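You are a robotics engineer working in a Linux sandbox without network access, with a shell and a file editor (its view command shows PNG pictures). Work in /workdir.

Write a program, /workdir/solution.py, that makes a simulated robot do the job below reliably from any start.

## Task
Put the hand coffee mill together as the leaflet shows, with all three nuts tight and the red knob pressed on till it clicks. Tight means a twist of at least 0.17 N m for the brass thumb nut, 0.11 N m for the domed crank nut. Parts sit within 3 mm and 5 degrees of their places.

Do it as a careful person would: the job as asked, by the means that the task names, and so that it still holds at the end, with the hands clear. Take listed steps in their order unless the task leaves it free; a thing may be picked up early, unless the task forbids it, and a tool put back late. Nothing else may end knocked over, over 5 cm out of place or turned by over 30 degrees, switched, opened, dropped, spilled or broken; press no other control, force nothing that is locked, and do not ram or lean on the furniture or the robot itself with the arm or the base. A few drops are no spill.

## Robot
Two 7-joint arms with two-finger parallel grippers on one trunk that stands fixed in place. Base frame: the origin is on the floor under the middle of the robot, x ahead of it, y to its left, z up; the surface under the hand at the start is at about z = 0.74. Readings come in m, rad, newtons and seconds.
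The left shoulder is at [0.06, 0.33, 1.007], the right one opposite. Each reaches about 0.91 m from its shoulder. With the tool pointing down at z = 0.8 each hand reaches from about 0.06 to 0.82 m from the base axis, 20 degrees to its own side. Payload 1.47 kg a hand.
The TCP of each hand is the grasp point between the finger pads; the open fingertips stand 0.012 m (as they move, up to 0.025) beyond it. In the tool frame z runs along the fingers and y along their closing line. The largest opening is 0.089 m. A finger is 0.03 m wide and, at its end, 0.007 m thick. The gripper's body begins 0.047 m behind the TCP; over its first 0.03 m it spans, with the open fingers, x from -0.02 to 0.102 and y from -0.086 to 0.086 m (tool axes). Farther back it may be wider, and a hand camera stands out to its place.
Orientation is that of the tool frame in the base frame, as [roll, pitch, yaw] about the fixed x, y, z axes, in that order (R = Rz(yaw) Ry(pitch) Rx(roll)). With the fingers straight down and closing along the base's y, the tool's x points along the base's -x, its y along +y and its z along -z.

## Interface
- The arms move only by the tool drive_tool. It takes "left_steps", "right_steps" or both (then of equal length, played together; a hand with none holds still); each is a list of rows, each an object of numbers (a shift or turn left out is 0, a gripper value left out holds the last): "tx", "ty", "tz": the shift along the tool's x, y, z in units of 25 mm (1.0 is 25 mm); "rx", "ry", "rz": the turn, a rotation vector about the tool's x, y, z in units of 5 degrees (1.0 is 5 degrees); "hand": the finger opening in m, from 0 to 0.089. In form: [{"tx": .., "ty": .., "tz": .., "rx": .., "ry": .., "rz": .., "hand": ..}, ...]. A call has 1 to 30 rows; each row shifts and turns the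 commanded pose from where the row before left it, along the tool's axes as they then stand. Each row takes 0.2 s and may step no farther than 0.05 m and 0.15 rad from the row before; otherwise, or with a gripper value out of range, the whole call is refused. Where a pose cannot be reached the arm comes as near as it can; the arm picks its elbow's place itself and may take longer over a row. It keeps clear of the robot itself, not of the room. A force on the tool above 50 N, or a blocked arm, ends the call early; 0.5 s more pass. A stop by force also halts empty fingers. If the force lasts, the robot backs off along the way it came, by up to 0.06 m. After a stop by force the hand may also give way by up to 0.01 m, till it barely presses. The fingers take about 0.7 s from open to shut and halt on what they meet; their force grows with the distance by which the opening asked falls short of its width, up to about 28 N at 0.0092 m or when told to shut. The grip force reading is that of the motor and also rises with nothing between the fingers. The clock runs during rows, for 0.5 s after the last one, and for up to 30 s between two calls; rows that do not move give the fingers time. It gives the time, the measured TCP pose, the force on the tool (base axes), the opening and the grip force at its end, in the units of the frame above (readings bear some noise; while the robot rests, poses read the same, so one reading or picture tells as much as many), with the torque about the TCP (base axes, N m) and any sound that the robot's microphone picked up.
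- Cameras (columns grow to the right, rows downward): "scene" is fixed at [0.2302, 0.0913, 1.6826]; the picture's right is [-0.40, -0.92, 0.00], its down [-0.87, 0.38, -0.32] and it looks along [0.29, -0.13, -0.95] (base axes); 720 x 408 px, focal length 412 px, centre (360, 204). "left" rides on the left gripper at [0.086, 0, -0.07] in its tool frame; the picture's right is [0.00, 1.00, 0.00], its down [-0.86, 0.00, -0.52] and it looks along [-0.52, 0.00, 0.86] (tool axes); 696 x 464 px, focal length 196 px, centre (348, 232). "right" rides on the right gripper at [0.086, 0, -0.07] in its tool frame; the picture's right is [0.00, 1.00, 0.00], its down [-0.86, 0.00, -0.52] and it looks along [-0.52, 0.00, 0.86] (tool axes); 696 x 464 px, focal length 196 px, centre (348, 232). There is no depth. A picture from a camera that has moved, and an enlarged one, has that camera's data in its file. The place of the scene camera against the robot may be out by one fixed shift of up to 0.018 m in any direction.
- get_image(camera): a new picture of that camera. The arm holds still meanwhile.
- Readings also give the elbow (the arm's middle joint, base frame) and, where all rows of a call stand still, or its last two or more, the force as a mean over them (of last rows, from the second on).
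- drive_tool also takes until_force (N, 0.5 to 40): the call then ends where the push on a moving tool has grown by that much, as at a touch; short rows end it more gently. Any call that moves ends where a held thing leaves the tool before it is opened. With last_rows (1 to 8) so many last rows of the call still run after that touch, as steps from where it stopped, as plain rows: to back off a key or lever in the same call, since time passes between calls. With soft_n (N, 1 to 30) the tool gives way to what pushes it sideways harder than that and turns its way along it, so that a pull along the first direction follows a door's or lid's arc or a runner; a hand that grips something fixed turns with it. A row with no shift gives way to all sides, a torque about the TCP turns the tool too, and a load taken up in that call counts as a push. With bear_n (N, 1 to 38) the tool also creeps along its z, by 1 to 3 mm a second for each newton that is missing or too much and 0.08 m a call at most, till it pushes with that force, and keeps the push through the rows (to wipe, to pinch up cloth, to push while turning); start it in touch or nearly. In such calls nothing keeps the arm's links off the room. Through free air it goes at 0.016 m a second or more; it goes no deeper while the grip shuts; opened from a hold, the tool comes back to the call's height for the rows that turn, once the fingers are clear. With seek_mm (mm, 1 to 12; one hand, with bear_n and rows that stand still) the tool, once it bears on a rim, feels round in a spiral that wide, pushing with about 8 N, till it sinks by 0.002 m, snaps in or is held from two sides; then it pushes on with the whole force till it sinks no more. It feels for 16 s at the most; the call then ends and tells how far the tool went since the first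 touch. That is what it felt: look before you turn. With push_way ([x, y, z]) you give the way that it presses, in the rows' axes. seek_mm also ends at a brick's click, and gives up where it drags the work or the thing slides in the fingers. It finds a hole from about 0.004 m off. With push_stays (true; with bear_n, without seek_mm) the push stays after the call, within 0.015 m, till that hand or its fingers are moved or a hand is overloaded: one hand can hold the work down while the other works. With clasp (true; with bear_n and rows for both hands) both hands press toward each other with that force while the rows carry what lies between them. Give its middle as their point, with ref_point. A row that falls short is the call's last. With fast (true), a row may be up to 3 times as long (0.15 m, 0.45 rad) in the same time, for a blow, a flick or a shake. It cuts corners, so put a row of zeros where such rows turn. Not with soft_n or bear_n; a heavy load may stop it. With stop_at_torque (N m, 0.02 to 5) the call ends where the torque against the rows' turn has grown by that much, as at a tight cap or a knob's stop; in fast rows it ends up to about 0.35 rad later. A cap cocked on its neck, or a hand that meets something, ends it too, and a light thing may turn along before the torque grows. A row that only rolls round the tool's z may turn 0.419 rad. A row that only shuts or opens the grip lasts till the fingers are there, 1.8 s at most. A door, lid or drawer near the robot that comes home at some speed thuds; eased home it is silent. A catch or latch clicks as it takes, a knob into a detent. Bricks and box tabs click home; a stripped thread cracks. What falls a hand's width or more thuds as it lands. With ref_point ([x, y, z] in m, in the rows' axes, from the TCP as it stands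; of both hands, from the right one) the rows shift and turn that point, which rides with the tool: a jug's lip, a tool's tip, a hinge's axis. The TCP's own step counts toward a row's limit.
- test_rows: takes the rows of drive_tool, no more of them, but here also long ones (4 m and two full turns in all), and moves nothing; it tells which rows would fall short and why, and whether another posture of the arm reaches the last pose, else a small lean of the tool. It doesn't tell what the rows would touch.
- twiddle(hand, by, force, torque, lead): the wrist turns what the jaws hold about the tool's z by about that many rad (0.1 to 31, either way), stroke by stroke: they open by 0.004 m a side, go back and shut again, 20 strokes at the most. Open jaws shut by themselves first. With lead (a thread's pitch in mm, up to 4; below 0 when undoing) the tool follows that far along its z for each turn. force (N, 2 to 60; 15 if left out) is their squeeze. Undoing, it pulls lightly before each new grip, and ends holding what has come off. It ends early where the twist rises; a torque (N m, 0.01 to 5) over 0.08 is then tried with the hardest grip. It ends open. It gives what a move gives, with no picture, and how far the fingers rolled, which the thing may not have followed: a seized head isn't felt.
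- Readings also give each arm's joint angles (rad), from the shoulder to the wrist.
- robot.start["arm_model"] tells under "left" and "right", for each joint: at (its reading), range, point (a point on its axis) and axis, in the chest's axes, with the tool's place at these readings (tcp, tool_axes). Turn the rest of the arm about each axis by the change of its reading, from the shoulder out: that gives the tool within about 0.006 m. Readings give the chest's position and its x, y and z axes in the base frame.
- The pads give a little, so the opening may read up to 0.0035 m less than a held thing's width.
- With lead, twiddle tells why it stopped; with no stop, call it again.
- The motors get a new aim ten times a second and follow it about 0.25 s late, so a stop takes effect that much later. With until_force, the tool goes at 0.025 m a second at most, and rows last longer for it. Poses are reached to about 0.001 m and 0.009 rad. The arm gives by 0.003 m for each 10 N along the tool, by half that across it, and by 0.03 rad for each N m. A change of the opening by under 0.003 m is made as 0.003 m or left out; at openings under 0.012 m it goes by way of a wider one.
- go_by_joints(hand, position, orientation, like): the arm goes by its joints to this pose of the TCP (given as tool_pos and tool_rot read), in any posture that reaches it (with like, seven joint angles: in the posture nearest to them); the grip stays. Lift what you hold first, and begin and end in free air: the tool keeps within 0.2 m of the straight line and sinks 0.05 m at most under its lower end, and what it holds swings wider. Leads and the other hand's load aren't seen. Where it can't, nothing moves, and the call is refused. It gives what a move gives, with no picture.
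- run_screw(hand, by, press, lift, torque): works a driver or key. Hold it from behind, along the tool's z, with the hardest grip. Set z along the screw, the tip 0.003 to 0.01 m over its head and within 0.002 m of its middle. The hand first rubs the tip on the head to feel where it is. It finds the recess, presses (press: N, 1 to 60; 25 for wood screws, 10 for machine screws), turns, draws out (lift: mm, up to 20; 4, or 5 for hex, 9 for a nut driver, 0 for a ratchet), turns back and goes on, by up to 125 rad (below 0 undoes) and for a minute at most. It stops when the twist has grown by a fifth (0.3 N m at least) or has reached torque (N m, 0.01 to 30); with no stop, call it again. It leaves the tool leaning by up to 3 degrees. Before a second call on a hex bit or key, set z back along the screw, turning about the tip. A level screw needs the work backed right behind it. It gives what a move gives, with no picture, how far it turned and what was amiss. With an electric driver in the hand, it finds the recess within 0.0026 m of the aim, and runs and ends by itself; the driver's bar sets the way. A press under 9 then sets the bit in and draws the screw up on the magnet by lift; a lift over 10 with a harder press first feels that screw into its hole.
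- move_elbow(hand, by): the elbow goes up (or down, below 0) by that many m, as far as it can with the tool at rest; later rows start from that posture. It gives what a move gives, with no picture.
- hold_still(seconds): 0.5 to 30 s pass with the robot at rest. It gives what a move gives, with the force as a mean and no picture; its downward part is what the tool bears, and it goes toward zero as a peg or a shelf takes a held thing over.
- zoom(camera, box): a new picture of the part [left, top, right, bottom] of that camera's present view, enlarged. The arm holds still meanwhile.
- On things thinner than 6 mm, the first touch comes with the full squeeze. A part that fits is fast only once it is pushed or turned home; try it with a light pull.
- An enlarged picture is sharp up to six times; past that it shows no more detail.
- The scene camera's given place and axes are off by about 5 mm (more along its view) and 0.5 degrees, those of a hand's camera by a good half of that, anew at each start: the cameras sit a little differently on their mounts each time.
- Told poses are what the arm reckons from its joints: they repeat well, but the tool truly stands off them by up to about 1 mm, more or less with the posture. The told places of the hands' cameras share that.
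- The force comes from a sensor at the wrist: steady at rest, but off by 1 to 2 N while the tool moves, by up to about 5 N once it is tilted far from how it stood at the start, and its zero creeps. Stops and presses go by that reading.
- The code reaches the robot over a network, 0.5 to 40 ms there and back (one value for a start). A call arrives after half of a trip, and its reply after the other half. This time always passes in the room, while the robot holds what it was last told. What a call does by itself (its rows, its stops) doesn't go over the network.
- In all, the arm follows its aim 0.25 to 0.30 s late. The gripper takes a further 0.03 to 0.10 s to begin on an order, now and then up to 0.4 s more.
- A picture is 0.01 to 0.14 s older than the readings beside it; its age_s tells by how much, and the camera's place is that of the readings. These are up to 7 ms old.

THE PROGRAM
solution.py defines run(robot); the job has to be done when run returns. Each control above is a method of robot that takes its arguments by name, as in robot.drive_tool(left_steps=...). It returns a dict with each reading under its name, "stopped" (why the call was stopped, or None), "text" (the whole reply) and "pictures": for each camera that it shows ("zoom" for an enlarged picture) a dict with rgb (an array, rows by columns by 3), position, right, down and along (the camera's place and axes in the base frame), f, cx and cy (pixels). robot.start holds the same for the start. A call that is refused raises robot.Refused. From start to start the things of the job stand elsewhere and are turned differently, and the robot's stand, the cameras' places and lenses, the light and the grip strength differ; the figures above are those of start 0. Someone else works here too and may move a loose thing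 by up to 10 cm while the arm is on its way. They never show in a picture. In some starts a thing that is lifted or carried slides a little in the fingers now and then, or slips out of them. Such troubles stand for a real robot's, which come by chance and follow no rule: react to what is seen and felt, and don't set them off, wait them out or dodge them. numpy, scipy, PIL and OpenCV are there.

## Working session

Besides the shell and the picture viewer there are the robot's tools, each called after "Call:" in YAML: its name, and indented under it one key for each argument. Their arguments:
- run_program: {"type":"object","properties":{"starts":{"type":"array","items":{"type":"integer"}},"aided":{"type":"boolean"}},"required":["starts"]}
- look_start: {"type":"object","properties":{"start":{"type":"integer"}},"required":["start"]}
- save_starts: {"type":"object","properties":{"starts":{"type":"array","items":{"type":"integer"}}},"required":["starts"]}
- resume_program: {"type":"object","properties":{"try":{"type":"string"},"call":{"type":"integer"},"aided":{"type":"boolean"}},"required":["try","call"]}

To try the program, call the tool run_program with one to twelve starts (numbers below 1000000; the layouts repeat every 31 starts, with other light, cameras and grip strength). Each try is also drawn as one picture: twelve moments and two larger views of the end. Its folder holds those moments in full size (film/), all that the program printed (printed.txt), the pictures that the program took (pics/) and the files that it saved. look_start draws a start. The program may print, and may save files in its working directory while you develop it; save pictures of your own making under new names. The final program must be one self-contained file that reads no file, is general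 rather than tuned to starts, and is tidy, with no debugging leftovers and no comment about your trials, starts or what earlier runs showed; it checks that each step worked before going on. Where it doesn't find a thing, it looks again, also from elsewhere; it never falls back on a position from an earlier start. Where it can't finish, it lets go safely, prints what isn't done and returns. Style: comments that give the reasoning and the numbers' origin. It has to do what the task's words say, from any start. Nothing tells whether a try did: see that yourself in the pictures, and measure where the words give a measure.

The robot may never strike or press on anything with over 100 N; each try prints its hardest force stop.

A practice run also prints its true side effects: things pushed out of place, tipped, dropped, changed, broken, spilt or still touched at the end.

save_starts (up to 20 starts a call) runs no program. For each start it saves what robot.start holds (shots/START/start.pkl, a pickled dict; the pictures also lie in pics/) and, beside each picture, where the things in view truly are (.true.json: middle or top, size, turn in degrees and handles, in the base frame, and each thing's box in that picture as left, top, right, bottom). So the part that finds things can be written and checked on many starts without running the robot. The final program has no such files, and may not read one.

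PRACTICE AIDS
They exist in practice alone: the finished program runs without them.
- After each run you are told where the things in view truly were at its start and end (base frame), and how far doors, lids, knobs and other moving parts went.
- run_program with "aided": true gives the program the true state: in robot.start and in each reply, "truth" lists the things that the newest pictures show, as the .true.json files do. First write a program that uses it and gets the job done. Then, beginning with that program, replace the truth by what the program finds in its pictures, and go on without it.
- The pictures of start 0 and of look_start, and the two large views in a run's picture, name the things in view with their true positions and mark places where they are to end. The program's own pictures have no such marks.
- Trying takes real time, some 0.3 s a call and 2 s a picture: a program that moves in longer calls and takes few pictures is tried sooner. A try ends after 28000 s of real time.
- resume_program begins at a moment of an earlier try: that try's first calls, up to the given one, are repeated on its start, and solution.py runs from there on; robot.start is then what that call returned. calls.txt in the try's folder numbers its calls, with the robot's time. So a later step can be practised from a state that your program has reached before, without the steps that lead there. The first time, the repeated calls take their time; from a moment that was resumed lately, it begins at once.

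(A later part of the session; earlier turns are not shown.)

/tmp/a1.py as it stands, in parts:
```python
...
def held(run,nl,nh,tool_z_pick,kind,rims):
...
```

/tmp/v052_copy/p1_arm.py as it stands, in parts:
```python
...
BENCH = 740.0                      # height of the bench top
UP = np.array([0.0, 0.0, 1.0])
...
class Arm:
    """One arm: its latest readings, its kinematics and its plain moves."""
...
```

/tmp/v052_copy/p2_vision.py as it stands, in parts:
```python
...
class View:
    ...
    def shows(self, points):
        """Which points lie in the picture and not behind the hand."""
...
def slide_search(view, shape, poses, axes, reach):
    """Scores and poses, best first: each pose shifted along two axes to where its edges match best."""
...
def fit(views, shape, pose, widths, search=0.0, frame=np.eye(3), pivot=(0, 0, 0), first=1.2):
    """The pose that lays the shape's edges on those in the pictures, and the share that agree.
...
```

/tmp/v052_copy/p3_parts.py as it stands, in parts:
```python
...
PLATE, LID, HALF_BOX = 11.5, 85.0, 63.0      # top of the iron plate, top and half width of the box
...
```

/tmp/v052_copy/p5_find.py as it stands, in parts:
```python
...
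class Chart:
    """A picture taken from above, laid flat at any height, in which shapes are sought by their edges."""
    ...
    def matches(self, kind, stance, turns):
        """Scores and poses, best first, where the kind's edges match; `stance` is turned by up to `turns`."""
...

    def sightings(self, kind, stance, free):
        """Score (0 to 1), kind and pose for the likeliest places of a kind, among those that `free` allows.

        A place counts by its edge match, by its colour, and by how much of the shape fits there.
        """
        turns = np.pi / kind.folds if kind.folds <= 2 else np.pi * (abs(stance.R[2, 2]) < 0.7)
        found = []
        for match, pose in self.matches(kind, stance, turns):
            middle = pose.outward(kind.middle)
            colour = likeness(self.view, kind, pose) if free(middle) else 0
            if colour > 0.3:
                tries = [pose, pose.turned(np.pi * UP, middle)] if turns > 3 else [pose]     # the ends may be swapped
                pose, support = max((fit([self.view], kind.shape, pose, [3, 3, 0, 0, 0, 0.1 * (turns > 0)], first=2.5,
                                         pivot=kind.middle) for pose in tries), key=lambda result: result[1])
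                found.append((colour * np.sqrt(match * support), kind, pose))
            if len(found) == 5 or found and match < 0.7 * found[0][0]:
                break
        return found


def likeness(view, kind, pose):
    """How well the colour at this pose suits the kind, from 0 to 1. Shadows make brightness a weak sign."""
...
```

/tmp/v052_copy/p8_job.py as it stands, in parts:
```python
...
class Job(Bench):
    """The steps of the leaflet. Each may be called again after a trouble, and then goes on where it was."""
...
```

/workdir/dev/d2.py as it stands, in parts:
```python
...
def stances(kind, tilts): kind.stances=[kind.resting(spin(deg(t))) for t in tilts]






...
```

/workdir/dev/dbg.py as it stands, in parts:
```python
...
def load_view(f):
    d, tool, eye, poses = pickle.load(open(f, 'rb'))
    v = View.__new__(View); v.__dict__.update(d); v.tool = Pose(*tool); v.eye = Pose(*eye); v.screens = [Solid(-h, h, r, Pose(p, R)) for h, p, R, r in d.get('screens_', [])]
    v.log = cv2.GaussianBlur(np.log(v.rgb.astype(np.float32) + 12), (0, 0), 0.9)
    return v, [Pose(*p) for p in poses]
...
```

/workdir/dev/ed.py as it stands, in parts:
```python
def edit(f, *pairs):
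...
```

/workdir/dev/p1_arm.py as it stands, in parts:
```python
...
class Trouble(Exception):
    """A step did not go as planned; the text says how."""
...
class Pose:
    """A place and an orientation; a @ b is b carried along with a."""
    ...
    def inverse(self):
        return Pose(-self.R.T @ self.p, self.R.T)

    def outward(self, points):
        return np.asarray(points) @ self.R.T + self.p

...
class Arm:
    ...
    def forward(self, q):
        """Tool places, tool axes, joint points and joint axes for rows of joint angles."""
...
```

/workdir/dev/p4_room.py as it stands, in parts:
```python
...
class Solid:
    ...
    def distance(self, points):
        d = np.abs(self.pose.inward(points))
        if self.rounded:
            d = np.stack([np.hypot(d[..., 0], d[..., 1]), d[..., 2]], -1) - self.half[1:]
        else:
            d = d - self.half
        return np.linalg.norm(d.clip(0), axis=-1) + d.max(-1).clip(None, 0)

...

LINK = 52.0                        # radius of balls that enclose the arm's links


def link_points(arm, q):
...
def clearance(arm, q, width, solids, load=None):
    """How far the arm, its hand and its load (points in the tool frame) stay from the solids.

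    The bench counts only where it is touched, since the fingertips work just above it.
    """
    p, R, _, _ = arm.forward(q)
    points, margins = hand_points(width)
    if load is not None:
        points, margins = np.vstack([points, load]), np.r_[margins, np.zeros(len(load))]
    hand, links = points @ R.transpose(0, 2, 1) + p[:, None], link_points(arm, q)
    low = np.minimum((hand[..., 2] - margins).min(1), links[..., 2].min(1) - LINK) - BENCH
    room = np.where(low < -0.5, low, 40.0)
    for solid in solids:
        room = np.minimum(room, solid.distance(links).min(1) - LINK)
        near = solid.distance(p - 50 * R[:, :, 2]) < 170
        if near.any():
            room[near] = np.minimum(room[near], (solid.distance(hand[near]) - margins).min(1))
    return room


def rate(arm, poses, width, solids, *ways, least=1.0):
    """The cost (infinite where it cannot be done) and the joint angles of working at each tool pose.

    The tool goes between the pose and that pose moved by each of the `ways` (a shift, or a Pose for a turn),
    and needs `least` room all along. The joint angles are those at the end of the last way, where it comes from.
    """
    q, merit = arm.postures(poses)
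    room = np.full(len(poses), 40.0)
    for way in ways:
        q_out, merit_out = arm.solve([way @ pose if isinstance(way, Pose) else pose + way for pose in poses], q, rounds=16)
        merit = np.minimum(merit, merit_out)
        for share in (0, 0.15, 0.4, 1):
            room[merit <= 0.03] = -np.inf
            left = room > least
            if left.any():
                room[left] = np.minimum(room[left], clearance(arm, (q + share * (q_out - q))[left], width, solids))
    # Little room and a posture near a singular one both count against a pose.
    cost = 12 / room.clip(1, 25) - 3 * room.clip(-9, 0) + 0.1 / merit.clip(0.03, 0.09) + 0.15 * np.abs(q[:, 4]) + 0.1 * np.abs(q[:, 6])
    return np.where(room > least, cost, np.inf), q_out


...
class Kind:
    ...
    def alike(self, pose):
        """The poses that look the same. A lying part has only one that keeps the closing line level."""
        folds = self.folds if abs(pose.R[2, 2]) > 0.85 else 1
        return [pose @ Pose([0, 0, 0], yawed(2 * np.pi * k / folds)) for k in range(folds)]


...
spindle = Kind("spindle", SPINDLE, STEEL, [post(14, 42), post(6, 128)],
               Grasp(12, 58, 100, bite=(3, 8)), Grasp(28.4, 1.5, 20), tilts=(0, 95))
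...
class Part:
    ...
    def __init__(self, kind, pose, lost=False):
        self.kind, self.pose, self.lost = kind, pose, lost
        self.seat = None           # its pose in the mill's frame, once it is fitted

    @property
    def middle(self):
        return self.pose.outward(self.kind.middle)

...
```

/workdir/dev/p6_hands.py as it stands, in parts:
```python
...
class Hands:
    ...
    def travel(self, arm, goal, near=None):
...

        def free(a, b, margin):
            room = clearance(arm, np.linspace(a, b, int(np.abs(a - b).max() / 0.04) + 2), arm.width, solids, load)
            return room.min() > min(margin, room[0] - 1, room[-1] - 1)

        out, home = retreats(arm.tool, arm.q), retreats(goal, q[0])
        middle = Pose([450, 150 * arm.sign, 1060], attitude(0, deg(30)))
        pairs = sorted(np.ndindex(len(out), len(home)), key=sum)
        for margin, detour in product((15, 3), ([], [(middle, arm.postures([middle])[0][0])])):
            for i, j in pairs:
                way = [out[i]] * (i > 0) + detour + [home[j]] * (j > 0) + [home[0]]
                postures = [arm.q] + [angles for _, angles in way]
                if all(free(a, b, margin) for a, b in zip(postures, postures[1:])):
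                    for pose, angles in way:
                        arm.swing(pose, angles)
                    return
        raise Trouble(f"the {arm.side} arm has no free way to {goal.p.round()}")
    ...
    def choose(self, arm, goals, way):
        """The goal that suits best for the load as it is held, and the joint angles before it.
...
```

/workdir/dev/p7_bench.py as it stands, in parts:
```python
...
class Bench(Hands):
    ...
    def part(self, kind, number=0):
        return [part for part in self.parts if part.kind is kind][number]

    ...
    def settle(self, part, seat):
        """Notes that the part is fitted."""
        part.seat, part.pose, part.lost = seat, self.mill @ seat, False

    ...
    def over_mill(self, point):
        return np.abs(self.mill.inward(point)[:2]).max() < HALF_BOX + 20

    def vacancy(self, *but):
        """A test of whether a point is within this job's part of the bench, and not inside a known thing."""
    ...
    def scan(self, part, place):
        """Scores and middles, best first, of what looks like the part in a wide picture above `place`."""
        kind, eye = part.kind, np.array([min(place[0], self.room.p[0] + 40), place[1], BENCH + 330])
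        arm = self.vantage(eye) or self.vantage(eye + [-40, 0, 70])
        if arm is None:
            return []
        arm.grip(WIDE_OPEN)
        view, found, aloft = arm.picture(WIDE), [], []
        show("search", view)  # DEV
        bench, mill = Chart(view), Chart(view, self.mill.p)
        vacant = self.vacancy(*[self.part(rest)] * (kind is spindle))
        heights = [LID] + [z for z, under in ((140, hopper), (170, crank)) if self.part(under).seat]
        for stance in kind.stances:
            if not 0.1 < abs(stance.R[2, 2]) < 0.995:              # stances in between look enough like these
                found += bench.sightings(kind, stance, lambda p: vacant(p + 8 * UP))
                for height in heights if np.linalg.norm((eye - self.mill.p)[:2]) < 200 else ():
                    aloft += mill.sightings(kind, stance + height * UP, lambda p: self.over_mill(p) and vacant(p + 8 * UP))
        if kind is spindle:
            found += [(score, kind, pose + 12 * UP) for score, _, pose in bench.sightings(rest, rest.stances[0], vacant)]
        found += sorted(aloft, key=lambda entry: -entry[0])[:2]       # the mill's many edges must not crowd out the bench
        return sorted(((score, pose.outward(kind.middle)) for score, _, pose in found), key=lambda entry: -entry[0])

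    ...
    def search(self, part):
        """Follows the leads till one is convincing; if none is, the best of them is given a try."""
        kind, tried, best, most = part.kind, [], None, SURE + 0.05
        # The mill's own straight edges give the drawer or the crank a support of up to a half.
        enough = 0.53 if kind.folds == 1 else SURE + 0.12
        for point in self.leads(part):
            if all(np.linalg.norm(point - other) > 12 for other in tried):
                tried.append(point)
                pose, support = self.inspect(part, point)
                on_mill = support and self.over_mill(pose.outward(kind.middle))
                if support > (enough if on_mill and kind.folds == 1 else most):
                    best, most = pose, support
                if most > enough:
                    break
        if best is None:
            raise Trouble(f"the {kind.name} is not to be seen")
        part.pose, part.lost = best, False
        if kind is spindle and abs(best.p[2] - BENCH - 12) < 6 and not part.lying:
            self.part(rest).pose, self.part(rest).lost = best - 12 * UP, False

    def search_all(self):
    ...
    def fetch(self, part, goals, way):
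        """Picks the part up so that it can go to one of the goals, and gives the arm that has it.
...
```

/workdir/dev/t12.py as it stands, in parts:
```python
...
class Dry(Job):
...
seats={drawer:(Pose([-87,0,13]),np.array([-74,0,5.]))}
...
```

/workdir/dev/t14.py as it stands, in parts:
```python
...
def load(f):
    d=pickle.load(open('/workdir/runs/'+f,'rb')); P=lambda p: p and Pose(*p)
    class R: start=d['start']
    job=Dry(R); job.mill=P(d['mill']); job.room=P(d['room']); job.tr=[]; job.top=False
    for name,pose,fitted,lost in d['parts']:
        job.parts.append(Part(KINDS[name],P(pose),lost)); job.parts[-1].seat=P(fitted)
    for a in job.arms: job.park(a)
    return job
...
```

```bash
cd /workdir; grep -n "def slide_search" -B32 -A28 dev/p2_vision.py; grep -nE "^==|TROUBLE|^plan|^drag|^inspect|^search|^gauge" runs/053_start21/log.txt | sed -n 12,50p | cut -c1-190; ls runs/053_start21/ov/*search.pkl
```

```text
256-    def edges(self, eye):
257-        points, tangents = self.piece.edges(self.pose.inward(eye))
258-        return self.pose.outward(points), tangents @ self.pose.R.T
259-
260-
261-def visible_edges(shape, eye):
262-    """The edge points of a shape (a list of pieces) that an eye sees, all in the shape's frame."""
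263-    points, tangents = map(np.vstack, zip(*(piece.edges(eye) for piece in shape)))
264-    sight = points[:, None] + unit(eye - points)[:, None] * np.geomspace(0.6, 130, 70)[:, None]
265-    free = ~np.any([piece.holds(sight).any(1) for piece in shape], 0)
266-    return points[free], tangents[free]
267-
268-
269-def edges_in(view, shape, pose):
270-    points, tangents = visible_edges(shape, pose.inward(view.eye.p))
271-    points, tangents = pose.outward(points), tangents @ pose.R.T
272-    seen = view.shows(points)
273-    return points[seen], tangents[seen]
274-
275-
276-def matcher(view, pose, pitch):
277-    """A function that tells how well edge points match the picture, for each of their shifts; `pitch` is its grain."""
278-    blur = max(0.7 * pitch * view.f / view.eye.inward(pose.p)[2], 0.8)            # pixels
279-    field = np.dstack(edge_field(view.log, blur, 0.03 / blur))
280-
281-    def match(points, tangents, shifts):
282-        _, n = view.normals(points, tangents)
283-        doubled = np.c_[n[:, 0] ** 2 - n[:, 1] ** 2, 2 * n[:, 0] * n[:, 1]]
284-        return (view.sample(view.project(points + shifts[:, None]), field) * doubled).sum(2).mean(1)
285-    return match
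286-
287-
288:def slide_search(view, shape, poses, axes, reach):
289-    """Scores and poses, best first: each pose shifted along two axes to where its edges match best."""
290-    pitch = max(0.3, reach / 16)
291-    match, ticks = matcher(view, poses[0], pitch), np.arange(-reach, reach + 1e-6, pitch)
292-    shifts = np.stack(np.meshgrid(ticks, ticks), -1).reshape(-1, 2) @ axes
293-    results = [(0.0, poses[0])]
294-    for pose in poses:
295-        points, tangents = edges_in(view, shape, pose)
296-        if len(points) >= 12:
297-            every = len(points) // 150 + 1
298-            score = match(points[::every], tangents[::every], shifts) - 0.03 * np.linalg.norm(shifts, axis=1) / reach
299-            results.append((score.max(), pose + shifts[score.argmax()]))
300-    return sorted(results, key=lambda result: -result[0])
301-
302-
303-def turn_search(view, shape, pose, reach):
304-    """The pose turned about the upright, by up to `reach`, to where its edges match best."""
305-    match, (points, tangents) = matcher(view, pose, 0.5), edges_in(view, shape, pose)
306-    score = lambda R: match((points - pose.p) @ R.T + pose.p, tangents @ R.T, np.zeros((1, 3)))[0]
307-    return Pose(pose.p, max(map(yawed, np.arange(-reach, reach, 0.006)), key=score) @ pose.R) if len(points) else pose
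308-
309-
310-def fit(views, shape, pose, widths, search=0.0, frame=np.eye(3), pivot=(0, 0, 0), first=1.2):
311-    """The pose that lays the shape's edges on those in the pictures, and the share that agree.
312-
313-    `widths` tells how far the pose may be off: three shifts along and three turns about the
314-    columns of `frame`, the turns round the shape's point `pivot`. With `search`, the shifts
315-    along the first two columns are tried out that far to begin with.
316-    """
119:search ring burr 0.63 [ 419. -305.  752.] 0.55 [ 682. -565.  762.] 0.55 [ 420. -305.  752.] 0.51 [ 615. -544.  762.]
127:inspect ring burr [ 418.73 -305.65  752.  ] tilt 0 sup 0.53 colour 0.94
128:== put the ring burr in call 111 clock 200.3 real 490 cpu 75
129:plan ring burr 7.6 ('right', 44, 30, 158)
139:gauge ring burr [ 0.59  0.11 -0.56] [ 0. -0.  0.] sup [0.77 0.78 0.81 0.72] 
144:gauge ring burr [ 0.79 -0.04 -0.88] [ -0.   -34.29   0.  ] sup [0.62 0.65 0.69 0.72] SLID
186:== stand the spindle in call 154 clock 285.6 real 645 cpu 80
187:plan spindle 3.9 ('right', 12, 30, -45)
197:gauge spindle [-0.2  -0.02 -0.99] [-0.    9.66  0.  ] sup [0.43 0.4  0.52 0.44] 
200:TROUBLE stand the spindle in the right arm did not get to [ 630. -125.  943.] 
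203:TROUBLE stand the spindle in the spindle slipped out of the fingers 
209:search spindle 0.26 [641. -65. 752.] 0.26 [628. -65. 752.] 0.24 [ 582. -147.  752.] 0.24 [503. 254. 804.]
215:inspect spindle [422.56  92.54 804.  ] tilt 0 sup 0.15 colour 0.77
218:search spindle 0.30 [332.  15. 752.] 0.30 [341. -37. 804.] 0.28 [336. -13. 752.] 0.26 [567. 290. 804.]
221:search spindle 0.33 [546.  56. 804.] 0.28 [639. -64. 752.] 0.26 [712. -62. 752.] 0.24 [668. -63. 752.]
224:search spindle 0.33 [335.  -4. 752.] 0.29 [343. -52. 804.] 0.26 [339. -19. 752.] 0.25 [336.  20. 752.]
227:search spindle 0.41 [ 709. -383.  816.] 0.38 [448. -69. 804.] 0.32 [ 732. -176.  837.] 0.30 [723. 128. 804.]
230:search spindle 0.40 [699. 304. 804.] 0.35 [802.  26. 752.] 0.32 [ 799. -138.  752.] 0.30 [ 801. -100.  752.]
233:search spindle 0.42 [ 710. -382.  816.] 0.36 [797.  28. 752.] 0.35 [797.  14. 752.] 0.32 [800. -53. 752.]
237:search spindle 0.36 [ 665. -221.  752.] 0.34 [ 673. -545.  752.] 0.31 [ 686. -570.  752.] 0.25 [ 580. -154.  752.]
241:search spindle 0.47 [ 709. -383.  816.] 0.34 [ 713. -214.  752.] 0.32 [ 701. -383.  816.] 0.29 [ 784. -403.  804.]
245:search spindle 0.56 [ 710. -383.  816.] 0.35 [ 717. -385.  816.] 0.34 [ 719. -213.  752.] 0.28 [ 778. -398.  804.]
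251:inspect spindle [ 710.72 -382.44  804.  ] tilt 0 sup 0.28 colour 0.30
257:inspect spindle [698.01 300.72 810.89] tilt 0 sup 0.38 colour 0.98
262:inspect spindle [439.61 -65.44 804.  ] tilt 0 sup 0.19 colour 0.01
270:inspect spindle [ 657.49 -236.03  751.56] tilt 95 sup 0.39 colour 0.27
276:inspect spindle [803.54  28.9  752.67] tilt 92 sup 0.28 colour 0.73
281:inspect spindle [804.17  28.25 751.56] tilt 95 sup 0.25 colour 0.92
287:inspect spindle [ 664.03 -549.55  804.  ] tilt 0 sup 0.24 colour 0.51
293:inspect spindle [ 722.12 -203.83  751.56] tilt 95 sup 0.37 colour 0.91
300:inspect spindle [333.25  -2.91 804.  ] tilt 0 sup 0.28 colour 0.77
307:inspect spindle [547.31  55.42 804.  ] tilt 0 sup 0.32 colour 0.93
308:== stand the spindle in call 284 clock 601.0 real 1267 cpu 242
309:plan spindle inf None
310:plan spindle inf None
311:plan spindle inf None
312:drag spindle [-35.36 -35.36   0.  ] [703.   300.72 904.57]
321:search spindle 0.40 [702. 300. 804.] 0.32 [796. 278. 752.] 0.31 [797. 288. 752.] 0.30 [729. 151. 804.]
326:inspect spindle [703.   301.37 825.32] tilt 0 sup 0.31 colour 0.97
runs/053_start21/ov/028_search.pkl
runs/053_start21/ov/043_search.pkl
runs/053_start21/ov/047_search.pkl
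runs/053_start21/ov/048_search.pkl
runs/053_start21/ov/049_search.pkl
runs/053_start21/ov/050_search.pkl
runs/053_start21/ov/051_search.pkl
runs/053_start21/ov/052_search.pkl
runs/053_start21/ov/053_search.pkl
runs/053_start21/ov/054_search.pkl
runs/053_start21/ov/055_search.pkl
runs/053_start21/ov/086_search.pkl
runs/053_start21/ov/093_search.pkl
runs/053_start21/ov/094_search.pkl
runs/053_start21/ov/095_search.pkl
runs/053_start21/ov/096_search.pkl
runs/053_start21/ov/097_search.pkl
runs/053_start21/ov/098_search.pkl
runs/053_start21/ov/099_search.pkl
runs/053_start21/ov/103_search.pkl
runs/053_start21/ov/104_search.pkl
runs/053_start21/ov/132_search.pkl
runs/053_start21/ov/139_search.pkl
runs/053_start21/ov/140_search.pkl
runs/053_start21/ov/144_search.pkl
runs/053_start21/ov/145_search.pkl
runs/053_start21/ov/146_search.pkl
runs/053_start21/ov/147_search.pkl
runs/053_start21/ov/148_search.pkl
runs/053_start21/ov/149_search.pkl
runs/053_start21/ov/150_search.pkl
runs/053_start21/ov/178_search.pkl
runs/053_start21/ov/185_search.pkl
runs/053_start21/ov/186_search.pkl
runs/053_start21/ov/190_search.pkl
runs/053_start21/ov/191_search.pkl
runs/053_start21/ov/192_search.pkl
runs/053_start21/ov/193_search.pkl
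runs/053_start21/ov/194_search.pkl
runs/053_start21/ov/195_search.pkl
runs/053_start21/ov/196_search.pkl
runs/053_start21/ov/224_search.pkl
runs/053_start21/ov/231_search.pkl
runs/053_start21/ov/232_search.pkl
runs/053_start21/ov/236_search.pkl
runs/053_start21/ov/237_search.pkl
runs/053_start21/ov/238_search.pkl
runs/053_start21/ov/239_search.pkl
runs/053_start21/ov/240_search.pkl
runs/053_start21/ov/241_search.pkl
runs/053_start21/ov/242_search.pkl
runs/053_start21/ov/270_search.pkl
runs/053_start21/ov/277_search.pkl
runs/053_start21/ov/278_search.pkl
runs/053_start21/ov/279_search.pkl
runs/053_start21/ov/280_search.pkl
runs/053_start21/ov/281_search.pkl
runs/053_start21/ov/282_search.pkl
runs/053_start21/ov/283_search.pkl
runs/053_start21/ov/284_search.pkl
runs/053_start21/ov/285_search.pkl
runs/053_start21/ov/384_search.pkl
```

```bash
cd /workdir; cat > dev/t24.py <<'EOF'
from t14 import *
job=load('053_start21/state_284.pkl')
job.part(spindle).lost=True
vac=job.vacancy(job.part(rest))
def standing(view,kind,free):
    ch=Chart(view)
    grid=[Pose([x,y,BENCH]) for x in np.arange(ch.low[0],ch.high[0],40) for y in np.arange(ch.low[1],ch.high[1],40)]
    grid=[p for p in grid if view.shows(p.outward([[0,0,0],[0,0,kind.top]])).all()]
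    res=[(m,p) for m,p in slide_search(view,kind.shape,grid,np.eye(3)[:2],21) if free(p.p+8*UP)][:6]
    out=[]
    for m,p in res:
        p,s=fit([view],kind.shape,p,[3,3,0,0,0,0],first=2.5,pivot=kind.middle)
        c=likeness(view,kind,p); out.append((c*np.sqrt(m*s),m,s,c,p.p[:2].round()))
    return len(grid),sorted(out,key=lambda o:-o[0])
for n in (43,47,48,49,50,51,52,53,54,55):
    v,_=load_view('/workdir/runs/053_start21/ov/%03d_search.pkl'%n); t0=time.time()
    k,o=standing(v,spindle,vac)
    print(n,v.eye.p.round(),k,'%.1fs'%(time.time()-t0),v.shows(np.array([[447,74,740],[447,74,868.]])),['%.2f(%.2f %.2f %.2f) %s'%x for x in o[:3]])
EOF
cd dev; python3 t24.py | cut -c1-220
```

```text
43 [ 415.  100. 1071.] 59 2.1s [ True  True] ['0.35(0.34 0.52 0.84) [448.  74.]', '0.21(0.19 0.40 0.77) [480. 109.]', '0.20(0.19 0.38 0.75) [455. 142.]']
47 [ 371.   95. 1072.] 59 1.6s [ True  True] ['0.39(0.41 0.71 0.73) [447.  75.]', '0.19(0.25 0.30 0.69) [514.  97.]', '0.17(0.21 0.33 0.66) [356.  15.]']
48 [ 541.   95. 1072.] 59 2.2s [ True False] ['0.18(0.22 0.25 0.77) [700. 109.]', '0.18(0.19 0.27 0.78) [663. 178.]', '0.17(0.19 0.23 0.81) [695. -36.]']
49 [ 371. -136. 1072.] 59 1.6s [ True False] ['0.45(0.43 0.60 0.88) [447.  73.]', '0.17(0.21 0.28 0.69) [354.   5.]', '0.15(0.17 0.29 0.69) [304.  31.]']
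50 [ 541. -135. 1072.] 59 1.6s [ True False] ['0.19(0.19 0.22 0.89) [573.  10.]', '0.17(0.17 0.22 0.86) [516.   9.]', '0.16(0.15 0.21 0.86) [ 608. -287.]']
51 [ 711.   95. 1071.] 59 1.8s [False False] ['0.22(0.27 0.26 0.84) [776. -88.]', '0.21(0.25 0.30 0.77) [736. -54.]', '0.19(0.20 0.26 0.85) [776. -42.]']
52 [ 710. -135. 1072.] 63 2.2s [False False] ['0.26(0.23 0.33 0.94) [ 785. -250.]', '0.23(0.23 0.29 0.89) [776.  24.]', '0.21(0.21 0.28 0.86) [ 777. -199.]']
53 [ 370. -366. 1072.] 65 2.0s [False False] ['0.23(0.17 0.40 0.87) [ 447. -485.]', '0.20(0.20 0.29 0.84) [ 500. -410.]', '0.16(0.22 0.15 0.83) [ 520. -406.]']
54 [ 540. -365. 1072.] 58 2.0s [False False] ['0.24(0.27 0.31 0.84) [ 655. -302.]', '0.22(0.20 0.32 0.89) [ 600. -554.]', '0.22(0.20 0.41 0.76) [ 716. -218.]']
55 [ 710. -365. 1072.] 58 1.7s [False False] ['0.29(0.23 0.41 0.95) [ 774. -469.]', '0.25(0.30 0.33 0.81) [ 855. -330.]', '0.24(0.23 0.28 0.92) [ 777. -174.]']
```

```bash
cd /workdir; cat > /tmp/e1.py <<'EOF'
from ed import edit
edit('p4_room.py',
('''LINK = 52.0                        # radius of balls that enclose the arm's links
''','''LINK = 52.0                        # radius of balls that enclose the arm's links
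AMPLE = 70.0                       # more room than this is not measured
'''),
('room = np.where(low < -0.5, low, 40.0)','room = np.where(low < -0.5, low, AMPLE)'),
('near = solid.distance(p - 50 * R[:, :, 2]) < 170','near = solid.distance(p - 50 * R[:, :, 2]) < 130 + AMPLE'),
('room = np.full(len(poses), 40.0)','room = np.full(len(poses), AMPLE)'))
edit('p6_hands.py',
('''        def free(a, b, margin):
            room = clearance(arm, np.linspace(a, b, int(np.abs(a - b).max() / 0.04) + 2), arm.width, solids, load)
            return room.min() > min(margin, room[0] - 1, room[-1] - 1)
''','''        def free(a, b, margin):
            """A long swing may stray from its curve, so a wide margin is built up from the ends toward the middle."""
            angles = np.linspace(a, b, int(np.abs(a - b).max() / 0.04) + 2)
            room, p = clearance(arm, angles, arm.width, solids, load), arm.forward(angles)[0]
            grown = [room[end] + 0.25 * (margin == AMPLE) * (np.linalg.norm(p - p[end], axis=1) - 40).clip(0) for end in (0, -1)]
            return (room + 1 > np.min(grown, 0).clip(None, margin)).all()
'''),
('product((15, 3), (','product((AMPLE, 16, 4), ('))
edit('p5_find.py',
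('''    def sightings(self, kind, stance, free):''','''    def standing(self, kind, stance):
        """The same for a tall upright part. It shows by its flanks, which look different at each place.

        A bright flank matches about half as well as a rim, and the scores make up for that.
        """
        cells = product(*(np.arange(low, high, 40) for low, high in zip(self.low, self.high)))
        poses = [stance + [*cell, 0] for cell in cells]
        poses = [pose for pose in poses if self.view.shows(pose.outward([0 * UP, kind.middle])).all()]
        return poses and [(1.8 * match, pose) for match, pose in slide_search(self.view, kind.shape, poses, np.eye(3)[:2], 21)]

    def sightings(self, kind, stance, free):'''),
('''        for match, pose in self.matches(kind, stance, turns):
''','''        for match, pose in self.standing(kind, stance) if kind is spindle and not turns else self.matches(kind, stance, turns):
'''))
edit('p7_bench.py',
('''                found += bench.sightings(kind, stance, lambda p: vacant(p + 8 * UP))
''','''                found += bench.sightings(kind, stance, lambda p: vacant(np.minimum(p, [*p[:2], BENCH + 20]) + 8 * UP))
'''),
('''        """Follows the leads till one is convincing; if none is, the best of them is given a try."""
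''','''        """Follows the leads till one is convincing; if none is, the best that has not had its try is given one."""
'''),
('''                on_mill = support and self.over_mill(pose.outward(kind.middle))
                if support > (enough if on_mill and kind.folds == 1 else most):
''','''                middle = pose.outward(kind.middle) if support else point
                doubted = kind.folds == 1 and self.over_mill(middle) or any(np.linalg.norm(middle - other) < 20 for other in part.doubted)
                if support > (enough if doubted else most):
'''),
('''        if best is None:
            raise Trouble(f"the {kind.name} is not to be seen")
        part.pose, part.lost = best, False
''','''        if best is None:
            part.doubted = []
            raise Trouble(f"the {kind.name} is not to be seen")
        part.pose, part.lost = best, False
        part.doubted += [part.middle] * bool(most <= enough)
'''))
edit('p4_room.py',
('''        self.seat = None           # its pose in the mill's frame, once it is fitted
''','''        self.seat = None           # its pose in the mill's frame, once it is fitted
        self.doubted = []          # places where it was taken to be, on weak signs
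'''))
EOF
PYTHONPATH=/workdir/dev python3 /tmp/e1.py; cat > dev/t24.py <<'EOF'
from t14 import *
job=load('053_start21/state_284.pkl')
job.part(spindle).lost=True
vacant=job.vacancy(job.part(rest))
for n in (43,47,48,49,50,51,52,53,54,55):
    v,_=load_view('/workdir/runs/053_start21/ov/%03d_search.pkl'%n); t0=time.time()
    o=sorted(Chart(v).sightings(spindle,spindle.stances[0],lambda p: vacant(np.minimum(p, [*p[:2], BENCH + 20]) + 8 * UP)),key=lambda e:-e[0])
    m=Chart(v,job.mill.p).sightings(spindle,spindle.stances[0]+LID*UP,lambda p: job.over_mill(p) and vacant(p+8*UP))
    print(n,'%.1fs'%(time.time()-t0),['%.2f %s'%(s,p.p.round()) for s,_,p in o[:3]],['%.2f %s'%(s,p.p.round()) for s,_,p in m[:1]])
EOF
cd dev; python3 t24.py | cut -c1-220; grep -n "def shows" -A16 p2_vision.py; grep -h "^inspect" ../runs/05[1-3]*/log.txt | grep -v spindle | awk '{for(i=1;i<=NF;i++) if($i=="sup") print $2, $(i+1), $(i+3)}' | sort | awk '{a[$1]=a[$1]" "$2} END{for(k in a) print k, a[k]}' | cut -c1-400
```

```text
43 3.7s ['0.48 [448.  74. 740.]', '0.27 [639. 152. 740.]', '0.26 [521.  93. 740.]'] []
47 2.9s ['0.53 [447.  75. 740.]', '0.31 [341. -36. 740.]', '0.30 [ 578. -153.  740.]'] []
48 3.3s ['0.79 [448.  75. 740.]', '0.33 [591. -72. 740.]'] []
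49 2.8s ['0.59 [447.  73. 740.]', '0.59 [447.  73. 740.]', '0.44 [342. -47. 740.]'] []
50 4.6s ['0.46 [452.  64. 740.]', '0.38 [447. 108. 740.]', '0.33 [795.  77. 740.]'] ['0.29 [606. -54. 825.]']
51 4.2s ['0.40 [ 804. -126.  740.]', '0.30 [776. -88. 740.]', '0.29 [737. -67. 740.]'] []
52 3.8s ['0.34 [802. -10. 740.]', '0.32 [ 890. -369.  740.]', '0.31 [800. 113. 740.]'] ['0.22 [ 750. -178.  825.]']
53 3.5s ['0.41 [ 649. -547.  740.]', '0.40 [ 636. -539.  740.]', '0.38 [ 619. -528.  740.]'] []
54 4.0s ['0.43 [ 797. -235.  740.]', '0.37 [ 590. -198.  740.]', '0.32 [ 655. -302.  740.]'] []
55 3.1s ['0.36 [ 777. -166.  740.]', '0.36 [ 855. -330.  740.]', '0.31 [ 737. -211.  740.]'] []
40:    def shows(self, points):
41-        """Which points lie in the picture and not behind the hand."""
42-        uv = self.project(points)
43-        seen = ((uv > 4) & (uv < np.array(self.rgb.shape[1::-1]) - 5)).all(1)
44-        eye = self.tool.inward(self.eye.p)
45-        ray = self.tool.inward(points) - eye + 1e-6
46-        for low, high in hand_blocks(self.width + 1)[:-2]:
47-            a, b = (low - [1, 0, 0] - eye) / ray, (high + [1, 0, 1] - eye) / ray
48-            enter, leave = np.minimum(a, b).max(1), np.maximum(a, b).min(1)
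49-            seen &= (enter > leave) | (enter > 1) | (leave < 0)
50-        for screen in self.screens:
51-            seen &= ~screen.holds(points[:, None] + unit(self.eye.p - points)[:, None] * np.arange(1.5, 170, 3)[:, None]).any(1)
52-        return seen
53-
54-    def normals(self, points, tangents, eye=None):
55-        """Pixels of edge points, and the unit normals of the edges there."""
56-        uv = self.project(points, eye)
hopper  0.14 0.66 0.72 0.81
ring  0.00 0.31 0.32 0.53 0.55 0.57 0.66 0.67 0.72 0.73
bush  0.27 0.38 0.45 0.47 0.52 0.52 0.53 0.56 0.56 0.58 0.77 0.78 0.78 0.79
thumb  0.32 0.34 0.36 0.55 0.56 0.56 0.57 0.62 0.65 0.70
knob  0.00 0.50 0.50 0.51 0.51 0.53 0.53 0.56 0.57 0.58 0.58 0.58 0.60 0.61 0.61 0.61 0.64 0.65 0.65 0.65 0.68 0.70
drawer  0.33 0.36 0.37 0.37 0.38 0.39 0.39 0.42 0.42 0.57 0.60 0.62 0.63 0.64 0.67 0.72 0.78 0.82 0.86 0.86 0.87 0.88 0.89 0.90
crank  0.17 0.25 0.26 0.27 0.30 0.30 0.31 0.31 0.33 0.33 0.33 0.33 0.34 0.40 0.41 0.49 0.53 0.53 0.53 0.54 0.54 0.54 0.55 0.56 0.58 0.58 0.58 0.59 0.59 0.60 0.60 0.60 0.60 0.61 0.61 0.62 0.62 0.62 0.64 0.65 0.67
domed  0.02 0.19 0.73
cover  0.85
collar  0.51 0.61 0.63 0.65
```

```bash
cd /workdir; cat > dev/t25.py <<'EOF'
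from t14 import *
import t12
N=[0]
def swing(a,goal,q): N[0]+=1; a.tool=a.aim=goal; a.q=q
Arm.swing=swing
for f in ('053_start22/state_62.pkl','053_start16/state_39.pkl'):
  job=load(f); T=[0,0,0]
  tr=Job.travel
  def travel(s,*a,**k):
    t0=time.time(); tr(s,*a,**k); T[0]+=time.time()-t0; T[1]+=1; T[2]=max(T[2],time.time()-t0)
  Dry.travel=travel; N[0]=0
  for k in seats:
    for n,p in enumerate([p for p in job.parts if p.kind is k]):
      if p.seat: continue
      seat=Pose(seats[k][0].p*[1-2*n,1-2*n,1],seats[k][0].R); job.tr=[]
      try:
        arm=job.fetch(p,k.alike(job.mill@seat),seats[k][1]); r='ok'
        goal,q=job.choose(arm,k.alike(job.mill@seat),seats[k][1]); tool=goal@arm.held.inverse()
        job.travel(arm,tool+seats[k][1]+8*UP,q); arm.load=None; job.settle(p,Pose([-63,0,11.5]) if k is drawer else seat)
      except Trouble as e: r='FAIL '+str(e)
      print(k.name,job.tr,r,end='; ')
  print('\ntravels',T,'swings',N)
EOF
cd dev; python3 t25.py | cut -c1-700; grep -nE "^==|TROUBLE|^plan|^drag|^inspect|^search" ../runs/053_start22/log.txt | sed -n '/press the knob/,$p' | cut -c1-150;  grep -nE "^==|TROUBLE|^plan|^drag|^inspect|^search|^look" ../runs/053_start27/log.txt | head -20 | cut -c1-170
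```

```text
drawer ['pick:draw65'] ok; ring burr ['pick:ring44'] ok; spindle ['pick:spin12'] ok; hopper ['pick:hopp60'] ok; thumb nut ['pick:thum24'] ok; thumb nut ['pick:thum24'] ok; bush ['pick:bush24'] ok; cover ['pick:cove60'] ok; collar ['pick:coll32'] ok; crank ['pick:cran25'] ok; domed nut ['pick:dome24'] ok; knob ['drag', 'drag', 'pick:knob28'] ok; 
travels [38.4711697101593, 30, 4.787574529647827] swings [56]
drawer ['pick:draw65'] ok; ring burr ['pick:ring44'] ok; spindle ['pick:spin12'] ok; hopper ['pick:hopp60'] ok; thumb nut ['pick:thum24'] ok; thumb nut ['pick:thum24'] ok; bush ['pick:bush24'] ok; cover ['pick:cove60'] ok; collar ['drag', 'pick:coll32'] ok; crank ['pick:cran25'] ok; domed nut ['pick:dome24'] ok; knob ['pick:knob28'] ok; 
travels [28.69498634338379, 34, 3.9951672554016113] swings [62]
606:== press the knob on call 551 clock 1043.5 real 2841 cpu 183
610:plan knob inf None
611:plan knob inf None
612:plan knob inf None
613:drag knob [-46.19  19.13   0.  ] [ 816.48 -201.16  797.27]
622:search knob 0.36 [ 811. -199.  753.] 0.25 [ 810. -193.  759.] 0.22 [ 812. -190.  759.] 0.21 [ 823. -184.  753.]
628:inspect knob [ 811.59 -197.99  757.02] tilt 78 sup 0.61 colour 0.98
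629:plan knob inf None
630:plan knob inf None
631:plan knob inf None
632:drag knob [-46.19  19.13   0.  ] [ 802.44 -193.92  799.35]
642:search knob 0.35 [ 806. -195.  753.] 0.25 [ 806. -190.  759.] 0.19 [ 812. -190.  759.] 0.15 [ 819. -183.  753.]
648:inspect knob [ 807.56 -194.75  757.29] tilt 77 sup 0.61 colour 0.97
649:plan knob inf None
650:plan knob inf None
651:plan knob inf None
652:drag knob [-46.19  19.13   0.  ] [ 805.19 -193.69  801.28]
663:search knob 0.41 [ 803. -194.  753.] 0.28 [ 805. -187.  759.] 0.27 [ 801. -187.  759.] 0.21 [ 814. -178.  753.]
669:inspect knob [ 803.5  -192.12  757.03] tilt 78 sup 0.53 colour 0.96
670:plan knob inf None
671:plan knob inf None
672:plan knob inf None
673:drag knob [-50.   0.   0.] [ 801.12 -191.06  801.02]
683:search knob 0.44 [ 799. -191.  753.] 0.35 [ 794. -186.  759.] 0.33 [ 800. -185.  759.] 0.21 [ 809. -174.  753.]
689:inspect knob [ 799.22 -189.19  756.89] tilt 78 sup 0.51 colour 0.96
690:plan knob inf None
691:plan knob inf None
692:plan knob inf None
693:drag knob [-50.   0.   0.] [ 796.84 -188.13  800.88]
703:search knob 0.48 [ 794. -189.  753.] 0.33 [ 792. -183.  759.] 0.32 [ 795. -182.  759.] 0.11 [ 785. -197.  759.]
710:inspect knob [ 794.54 -187.04  757.19] tilt 77 sup 0.61 colour 0.97
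711:plan knob inf None
712:plan knob inf None
713:plan knob inf None
714:drag knob [-46.19 -19.13   0.  ] [ 792.16 -185.98  801.18]
724:search knob 0.46 [ 794. -189.  753.] 0.34 [ 796. -183.  759.] 0.32 [ 792. -184.  759.] 0.27 [ 798. -172.  753.]
731:inspect knob [ 795.21 -187.4   757.1 ] tilt 77 sup 0.65 colour 0.98
732:plan knob inf None
733:plan knob inf None
734:plan knob inf None
735:drag knob [-50.   0.   0.] [ 792.83 -186.35  801.09]
745:search knob 0.46 [ 790. -187.  753.] 0.33 [ 785. -182.  759.] 0.28 [ 790. -180.  759.] 0.21 [ 783. -195.  759.]
752:inspect knob [ 789.41 -185.65  757.17] tilt 77 sup 0.56 colour 0.96
753:plan knob inf None
754:plan knob inf None
755:plan knob inf None
756:drag knob [-46.19 -19.13   0.  ] [ 794.41 -185.65  800.85]
765:TROUBLE press the knob on the fingers cannot get at the knob 
771:search knob 0.44 [ 782. -186.  753.] 0.33 [ 784. -179.  759.] 0.31 [ 779. -182.  759.] 0.30 [ 787. -166.  753.]
777:inspect knob [ 783.28 -184.4   757.29] tilt 77 sup 0.50 colour 0.96
778:== press the knob on call 697 clock 1390.6 real 3296 cpu 294
783:plan knob inf None
784:plan knob inf None
785:plan knob inf None
786:drag knob [-46.19 -19.13   0.  ] [ 788.28 -184.4   800.96]
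796:search knob 0.43 [ 777. -185.  753.] 0.36 [ 777. -179.  759.] 0.35 [ 777. -179.  759.] 0.32 [ 777. -165.  753.]
802:inspect knob [ 777.9  -183.57  757.92] tilt 74 sup 0.58 colour 0.96
803:plan knob inf None
804:plan knob inf None
805:plan knob inf None
806:drag knob [-46.19 -19.13   0.  ] [ 782.9  -183.57  801.6 ]
817:search knob 0.48 [ 775. -185.  753.] 0.33 [ 774. -179.  759.] 0.33 [ 775. -164.  753.] 0.31 [ 771. -193.  759.]
823:inspect knob [ 775.34 -183.55  756.88] tilt 78 sup 0.57 colour 0.97
824:plan knob 10.3 ('right', 28, 100, 87)
862:== turn the crank to its place call 771 clock 1559.5 real 3586 cpu 343
1:== find the mill and its parts call 0 clock 0 real 0 cpu 2
48:== lead the drawer into its slot call 39 clock 65.3 real 223 cpu 36
49:plan thumb nut 3.6 ('right', 24.2, 30, 7)
53:look thumb nut [463.13  26.14 740.  ] [-0.03 -0.67  0.  ] 0.0 sup 0.70 colour 0.80 [0.7  0.74 0.72]
56:look thumb nut [463.1  26.6 740. ] [-0.03  0.47  0.  ] 0.0 sup 0.81 colour 0.72 [0.81 0.8 ]
65:plan thumb nut 3.9 ('left', 24.2, 30, 67)
69:look thumb nut [526.1   31.37 740.  ] [ 0.09  0.84 -0.  ] 0.0 sup 0.78 colour 0.67 [0.78 0.77 0.77]
72:look thumb nut [525.76  31.43 740.  ] [-0.34  0.06 -0.  ] 0.0 sup 0.87 colour 0.84 [0.87 0.86]
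84:plan crank 3.7 ('left', 12, 30, -89)
87:look crank [516.86 -16.45 740.  ] [0.43 1.55 0.  ] -0.1 sup 0.39 colour 0.94 [0.39 0.24 0.31 0.24 0.24 0.16]
90:look crank [519.91 -16.33 740.  ] [ 3.06  0.12 -0.  ] 0.8 sup 0.34 colour 0.68 [0.34 0.35]
99:plan drawer inf None
100:plan drawer inf None
101:plan drawer 3.7 ('right', 65, 30, 18)
102:plan spindle 3.5 ('right', 12, 30, 38)
107:look spindle [601.74 139.76 752.  ] [-5.02  5.68  0.  ] -0.0 sup 0.23 colour 0.38 [0.23 0.24 0.22]
108:TROUBLE lead the drawer into its slot the spindle is not where it was 
115:search spindle 0.39 [796. 122. 752.] 0.35 [826. 325. 804.] 0.32 [796. 101. 752.] 0.31 [797. -28. 752.]
122:inspect spindle [802.86 123.62 751.56] tilt 95 sup 0.25 colour 0.77
127:inspect spindle [597.57 117.68 804.  ] tilt 0 sup 0.15 colour 0.19
```

```bash
cd /workdir; sed -n 613,621p runs/053_start22/log.txt | cut -c1-200; sed -n 632,641p runs/053_start22/log.txt | cut -c1-200; grep -nE "^found|^==|TROUBLE|^plan|^drag|^inspect|^search|^look" runs/053_start27/log.txt | sed -n '2,14p;30,62p' | cut -c1-170; ls runs/053_start27/ov/*.jpg | sed -n 20,45p | xargs -n1 basename | tr '\n' ' '; ls runs/053_start22/ov/*insp.jpg | head -4
```

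```text
drag knob [-46.19  19.13   0.  ] [ 816.48 -201.16  797.27]
   #554 t1060.7 r go_by 0  p[ 769.8 -181.7  857.3] F[0.0, -0.1, 1.2] M[0.05, 0.09, 0.04] w0.0 stops so far: 1, the hardest at 50 N
   #555 t1061.5 r drive 1  p[ 770.4 -182.   856.9] F[0.0, -0.2, 0.8] M[0.06, 0.06, 0.06] w0.0 stops so far: 1, the hardest at 50 N
   #556 t1064.9 r drive 14 {'until_force': 4} p[ 817.4 -201.6  809.2] F[0.1, 0.3, 1.0] M[0.0, 0.1, 0.0] w0.0 stops so far: 1, the hardest at 50 N
   #557 t1067.1 r drive 20 {'until_force': 2} p[ 818.1 -201.1  796.6] F[-0.1, -0.3, 1.0] M[0.07, 0.04, 0.08] w0.0 stops so far: 1, the hardest at 50 N stopped in row 9 (right hand): TOUCH
   #558 t1071.8 r drive 20 {'bear_n': 4, 'push_way': [-0.57, 0.0, 0.82]} p[ 770.4 -182.6  778.4] F[0.2, -0.4, 0.8] M[0.09, 0.1, 0.06] w0.0 stops so far: 1, the hardest at 50 N
   #559 t1073.6 r drive 6  p[ 770.1 -181.9  837.6] F[0.0, -0.2, 0.9] M[0.06, 0.08, 0.05] w0.0 stops so far: 1, the hardest at 50 N
   #560 t1075.5 r go_by 0  p[ 669.2 -183.3  966.5] F[0.2, -0.2, 0.6] M[0.06, 0.08, 0.06] w0.0 stops so far: 1, the hardest at 50 N
   #561 t1076.9 r drive 1  p[ 669.4 -183.1  966.5] F[0.1, -0.3, 0.2] M[0.07, 0.04, 0.06] w88.8 stops so far: 1, the hardest at 50 N
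drag knob [-46.19  19.13   0.  ] [ 802.44 -193.92  799.35]
   #570 t1099.2 r go_by 0  p[ 703.5 -186.8 1039.4] F[0.2, -0.4, 0.6] M[0.06, 0.08, 0.07] w88.8 stops so far: 1, the hardest at 50 N
   #571 t1101.2 r go_by 0  p[ 755.7 -175.4  859.6] F[-0.2, -0.3, 0.4] M[0.04, 0.04, 0.08] w88.8 stops so far: 1, the hardest at 50 N
   #572 t1102.6 r drive 1  p[ 755.7 -175.4  859.4] F[-0.2, -0.5, 0.5] M[0.06, 0.06, 0.1] w0.0 stops so far: 1, the hardest at 50 N
   #573 t1106.0 r drive 14 {'until_force': 4} p[ 802.4 -194.4  812.8] F[0.1, -0.1, 0.7] M[0.05, 0.09, 0.06] w0.0 stops so far: 1, the hardest at 50 N
   #574 t1108.9 r drive 20 {'until_force': 2} p[ 802.9 -194.1  795.1] F[-0.1, -0.1, 1.3] M[0.04, 0.09, 0.07] w0.0 stops so far: 1, the hardest at 50 N stopped in row 12 (right hand): TOUCH
   #575 t1113.5 r drive 20 {'bear_n': 4, 'push_way': [-0.77, 0.0, 0.64]} p[ 756.2 -175.9  772.7] F[0.2, 0.0, 0.5] M[0.01, 0.08, 0.03] w0.0 stops so far: 1, the hardest at 50 N
   #576 t1115.3 r drive 6  p[ 756.  -176.4  832.4] F[0.1, 0.2, 0.8] M[0.01, 0.12, 0.02] w0.0 stops so far: 1, the hardest at 50 N
   #577 t1118.0 r go_by 0  p[ 669.5 -179.1  966.6] F[0.2, -0.1, 0.2] M[0.03, 0.06, 0.05] w0.0 stops so far: 1, the hardest at 50 N
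   #578 t1119.4 r drive 1  p[ 669.5 -179.   966.8] F[0.0, -0.2, 0.4] M[0.04, 0.03, 0.06] w88.8 stops so far: 1, the hardest at 50 N
36:found drawer [657.84 148.53 740.  ] [0.72 0.55 0.18] 0.7164200264182111
37:found ring burr [ 406.96 -162.15  740.  ] [0.63 0.28 0.27] 0.6257136823812667
38:found hopper [ 638.96 -172.16  740.  ] [0.75 0.23 0.  ] 0.7539521083346568
39:found thumb nut [463.15  26.81 740.  ] [0.81 0.78 0.6 ] 0.8125530935260823
40:found thumb nut [526.01  30.53 740.  ] [0.81 0.78 0.6 ] 0.7757178269823068
41:found bush [ 830.53 -303.03  740.  ] [0.83 0.22 0.2 ] 0.8331766612063434
42:found cover [738.44 133.32 740.  ] [0.78 0.43 0.17] 0.782280611438618
43:found collar [ 495.98 -165.18  740.  ] [0.76 0.36 0.28] 0.7592348365752137
44:found crank [516.43 -18.   740.  ] [0.5  0.35 0.27] 0.49613519428659375
45:found domed nut [398.03  -4.61 740.  ] [0.67 0.64 0.61] 0.6746974062620227
46:found knob [ 476.39 -306.95  753.28] [0.52 0.   0.  ] 0.5222262428481802
47:found spindle's rest [606.76 134.08 740.  ] [0.31 0.3  0.27] 0.3020757649364831
48:== lead the drawer into its slot call 39 clock 65.3 real 223 cpu 36
115:search spindle 0.39 [796. 122. 752.] 0.35 [826. 325. 804.] 0.32 [796. 101. 752.] 0.31 [797. -28. 752.]
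122:inspect spindle [802.86 123.62 751.56] tilt 95 sup 0.25 colour 0.77
127:inspect spindle [597.57 117.68 804.  ] tilt 0 sup 0.15 colour 0.19
130:search spindle 0.23 [722. 241. 804.] 0.22 [735. 134. 804.] 0.21 [639.  37. 752.] 0.21 [706. 347. 804.]
133:search spindle 0.36 [801. 123. 752.] 0.33 [701. 345. 804.] 0.33 [797. -38. 752.] 0.32 [801. 101. 752.]
136:search spindle 0.33 [730. -77. 837.] 0.31 [731. -54. 837.] 0.31 [ 743. -282.  816.] 0.29 [723. 230. 804.]
139:search spindle 0.36 [800.  44. 752.] 0.34 [802.  61. 752.] 0.33 [ 745. -285.  816.] 0.33 [801.  86. 752.]
142:search spindle 0.30 [564. 333. 804.] 0.27 [567. 391. 804.] 0.22 [381. 117. 752.] 0.20 [386. -34. 752.]
145:search spindle 0.21 [579. -42. 752.] 0.19 [578. -27. 752.] 0.19 [586. -28. 752.] 0.18 [417. 106. 804.]
150:search spindle 0.37 [ 744. -287.  816.] 0.35 [ 741. -286.  816.] 0.32 [ 745. -286.  804.] 0.30 [ 707. -116.  752.]
153:search spindle 0.38 [ 744. -287.  816.] 0.38 [ 745. -287.  804.] 0.31 [ 722. -114.  752.] 0.25 [ 825. -301.  804.]
156:search spindle 0.34 [ 661. -124.  752.] 0.24 [ 403. -162.  804.] 0.19 [ 630. -112.  752.] 0.19 [373. -48. 752.]
161:inspect spindle [ 742.27 -285.33  814.96] tilt 0 sup 0.64 colour 0.90
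162:== lead the drawer into its slot call 147 clock 281.3 real 635 cpu 108
163:plan drawer 6.6 ('left', 65, 18, -162)
167:look drawer [656.7  147.91 740.  ] [-1.14 -0.62  0.  ] -0.0 sup 0.69 colour 0.90 [0.69 0.69 0.69]
170:look drawer [655.59 147.55 740.  ] [-1.11 -0.36  0.  ] -0.3 sup 0.47 colour 0.84 [0.47 0.46]
190:== push the drawer home call 171 clock 334.4 real 728 cpu 113
198:== put the ring burr in call 177 clock 345.6 real 745 cpu 113
199:plan ring burr 7.2 ('left', 44, 30, -7)
202:look ring burr [ 407.66 -161.25  740.  ] [0.7 0.9 0. ] 0.0 sup 0.83 colour 0.73 [0.83 0.84 0.81]
205:look ring burr [ 407.84 -161.08  740.  ] [ 0.18  0.17 -0.  ] 0.0 sup 0.82 colour 0.76 [0.82 0.81]
219:== stand the spindle in call 195 clock 370.3 real 802 cpu 118
220:plan spindle 3.7 ('right', 12, 30, -15)
224:look spindle [ 741.97 -285.42  750.96] [-0.29 -0.08  0.  ] 0.0 sup 0.53 colour 0.67 [0.53 0.54 0.42]
227:look spindle [ 741.72 -285.33  750.96] [-0.26  0.09  0.  ] 0.0 sup 0.57 colour 0.60 [0.57 0.58]
245:== put the hopper on call 217 clock 403.8 real 862 cpu 123
246:plan hopper 5.1 ('right', 59.6, 30, 105)
250:look hopper [ 638.1  -169.62  740.  ] [-0.86  2.54 -0.  ] 0.1 sup 0.78 colour 0.60 [0.78 0.78 0.77]
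253:look hopper [ 637.86 -169.69  740.  ] [-0.23 -0.07  0.  ] -0.7 sup 0.76 colour 0.70 [0.76 0.75]
268:== tighten the first thumb nut call 237 clock 441.6 real 939 cpu 128
269:plan thumb nut 4.2 ('right', 24.2, 30, 90)
272:look thumb nut [500.22 114.68 740.  ] [ 1.08 -0.59  0.  ] 0.0 sup 0.78 colour 0.96 [0.78 0.77 0.78]
020_held.jpg 021_look.jpg 022_look.jpg 023_held.jpg 024_look.jpg 025_wide.jpg 026_mill.jpg 027_search.jpg 028_insp.jpg 029_insp.jpg 030_insp.jpg 031_insp.jpg 032_insp.jpg 033_insp.jpg 034_search.jpg 035_search.jpg 036_search.jpg 037_search.jpg 038_search.jpg 039_search.jpg 040_search.jpg 041_search.jpg 042_search.jpg 043_insp.jpg 044_insp.jpg 045_insp.jpg runs/053_start22/ov/028_insp.jpg
runs/053_start22/ov/029_insp.jpg
runs/053_start22/ov/030_insp.jpg
runs/053_start22/ov/135_insp.jpg
```

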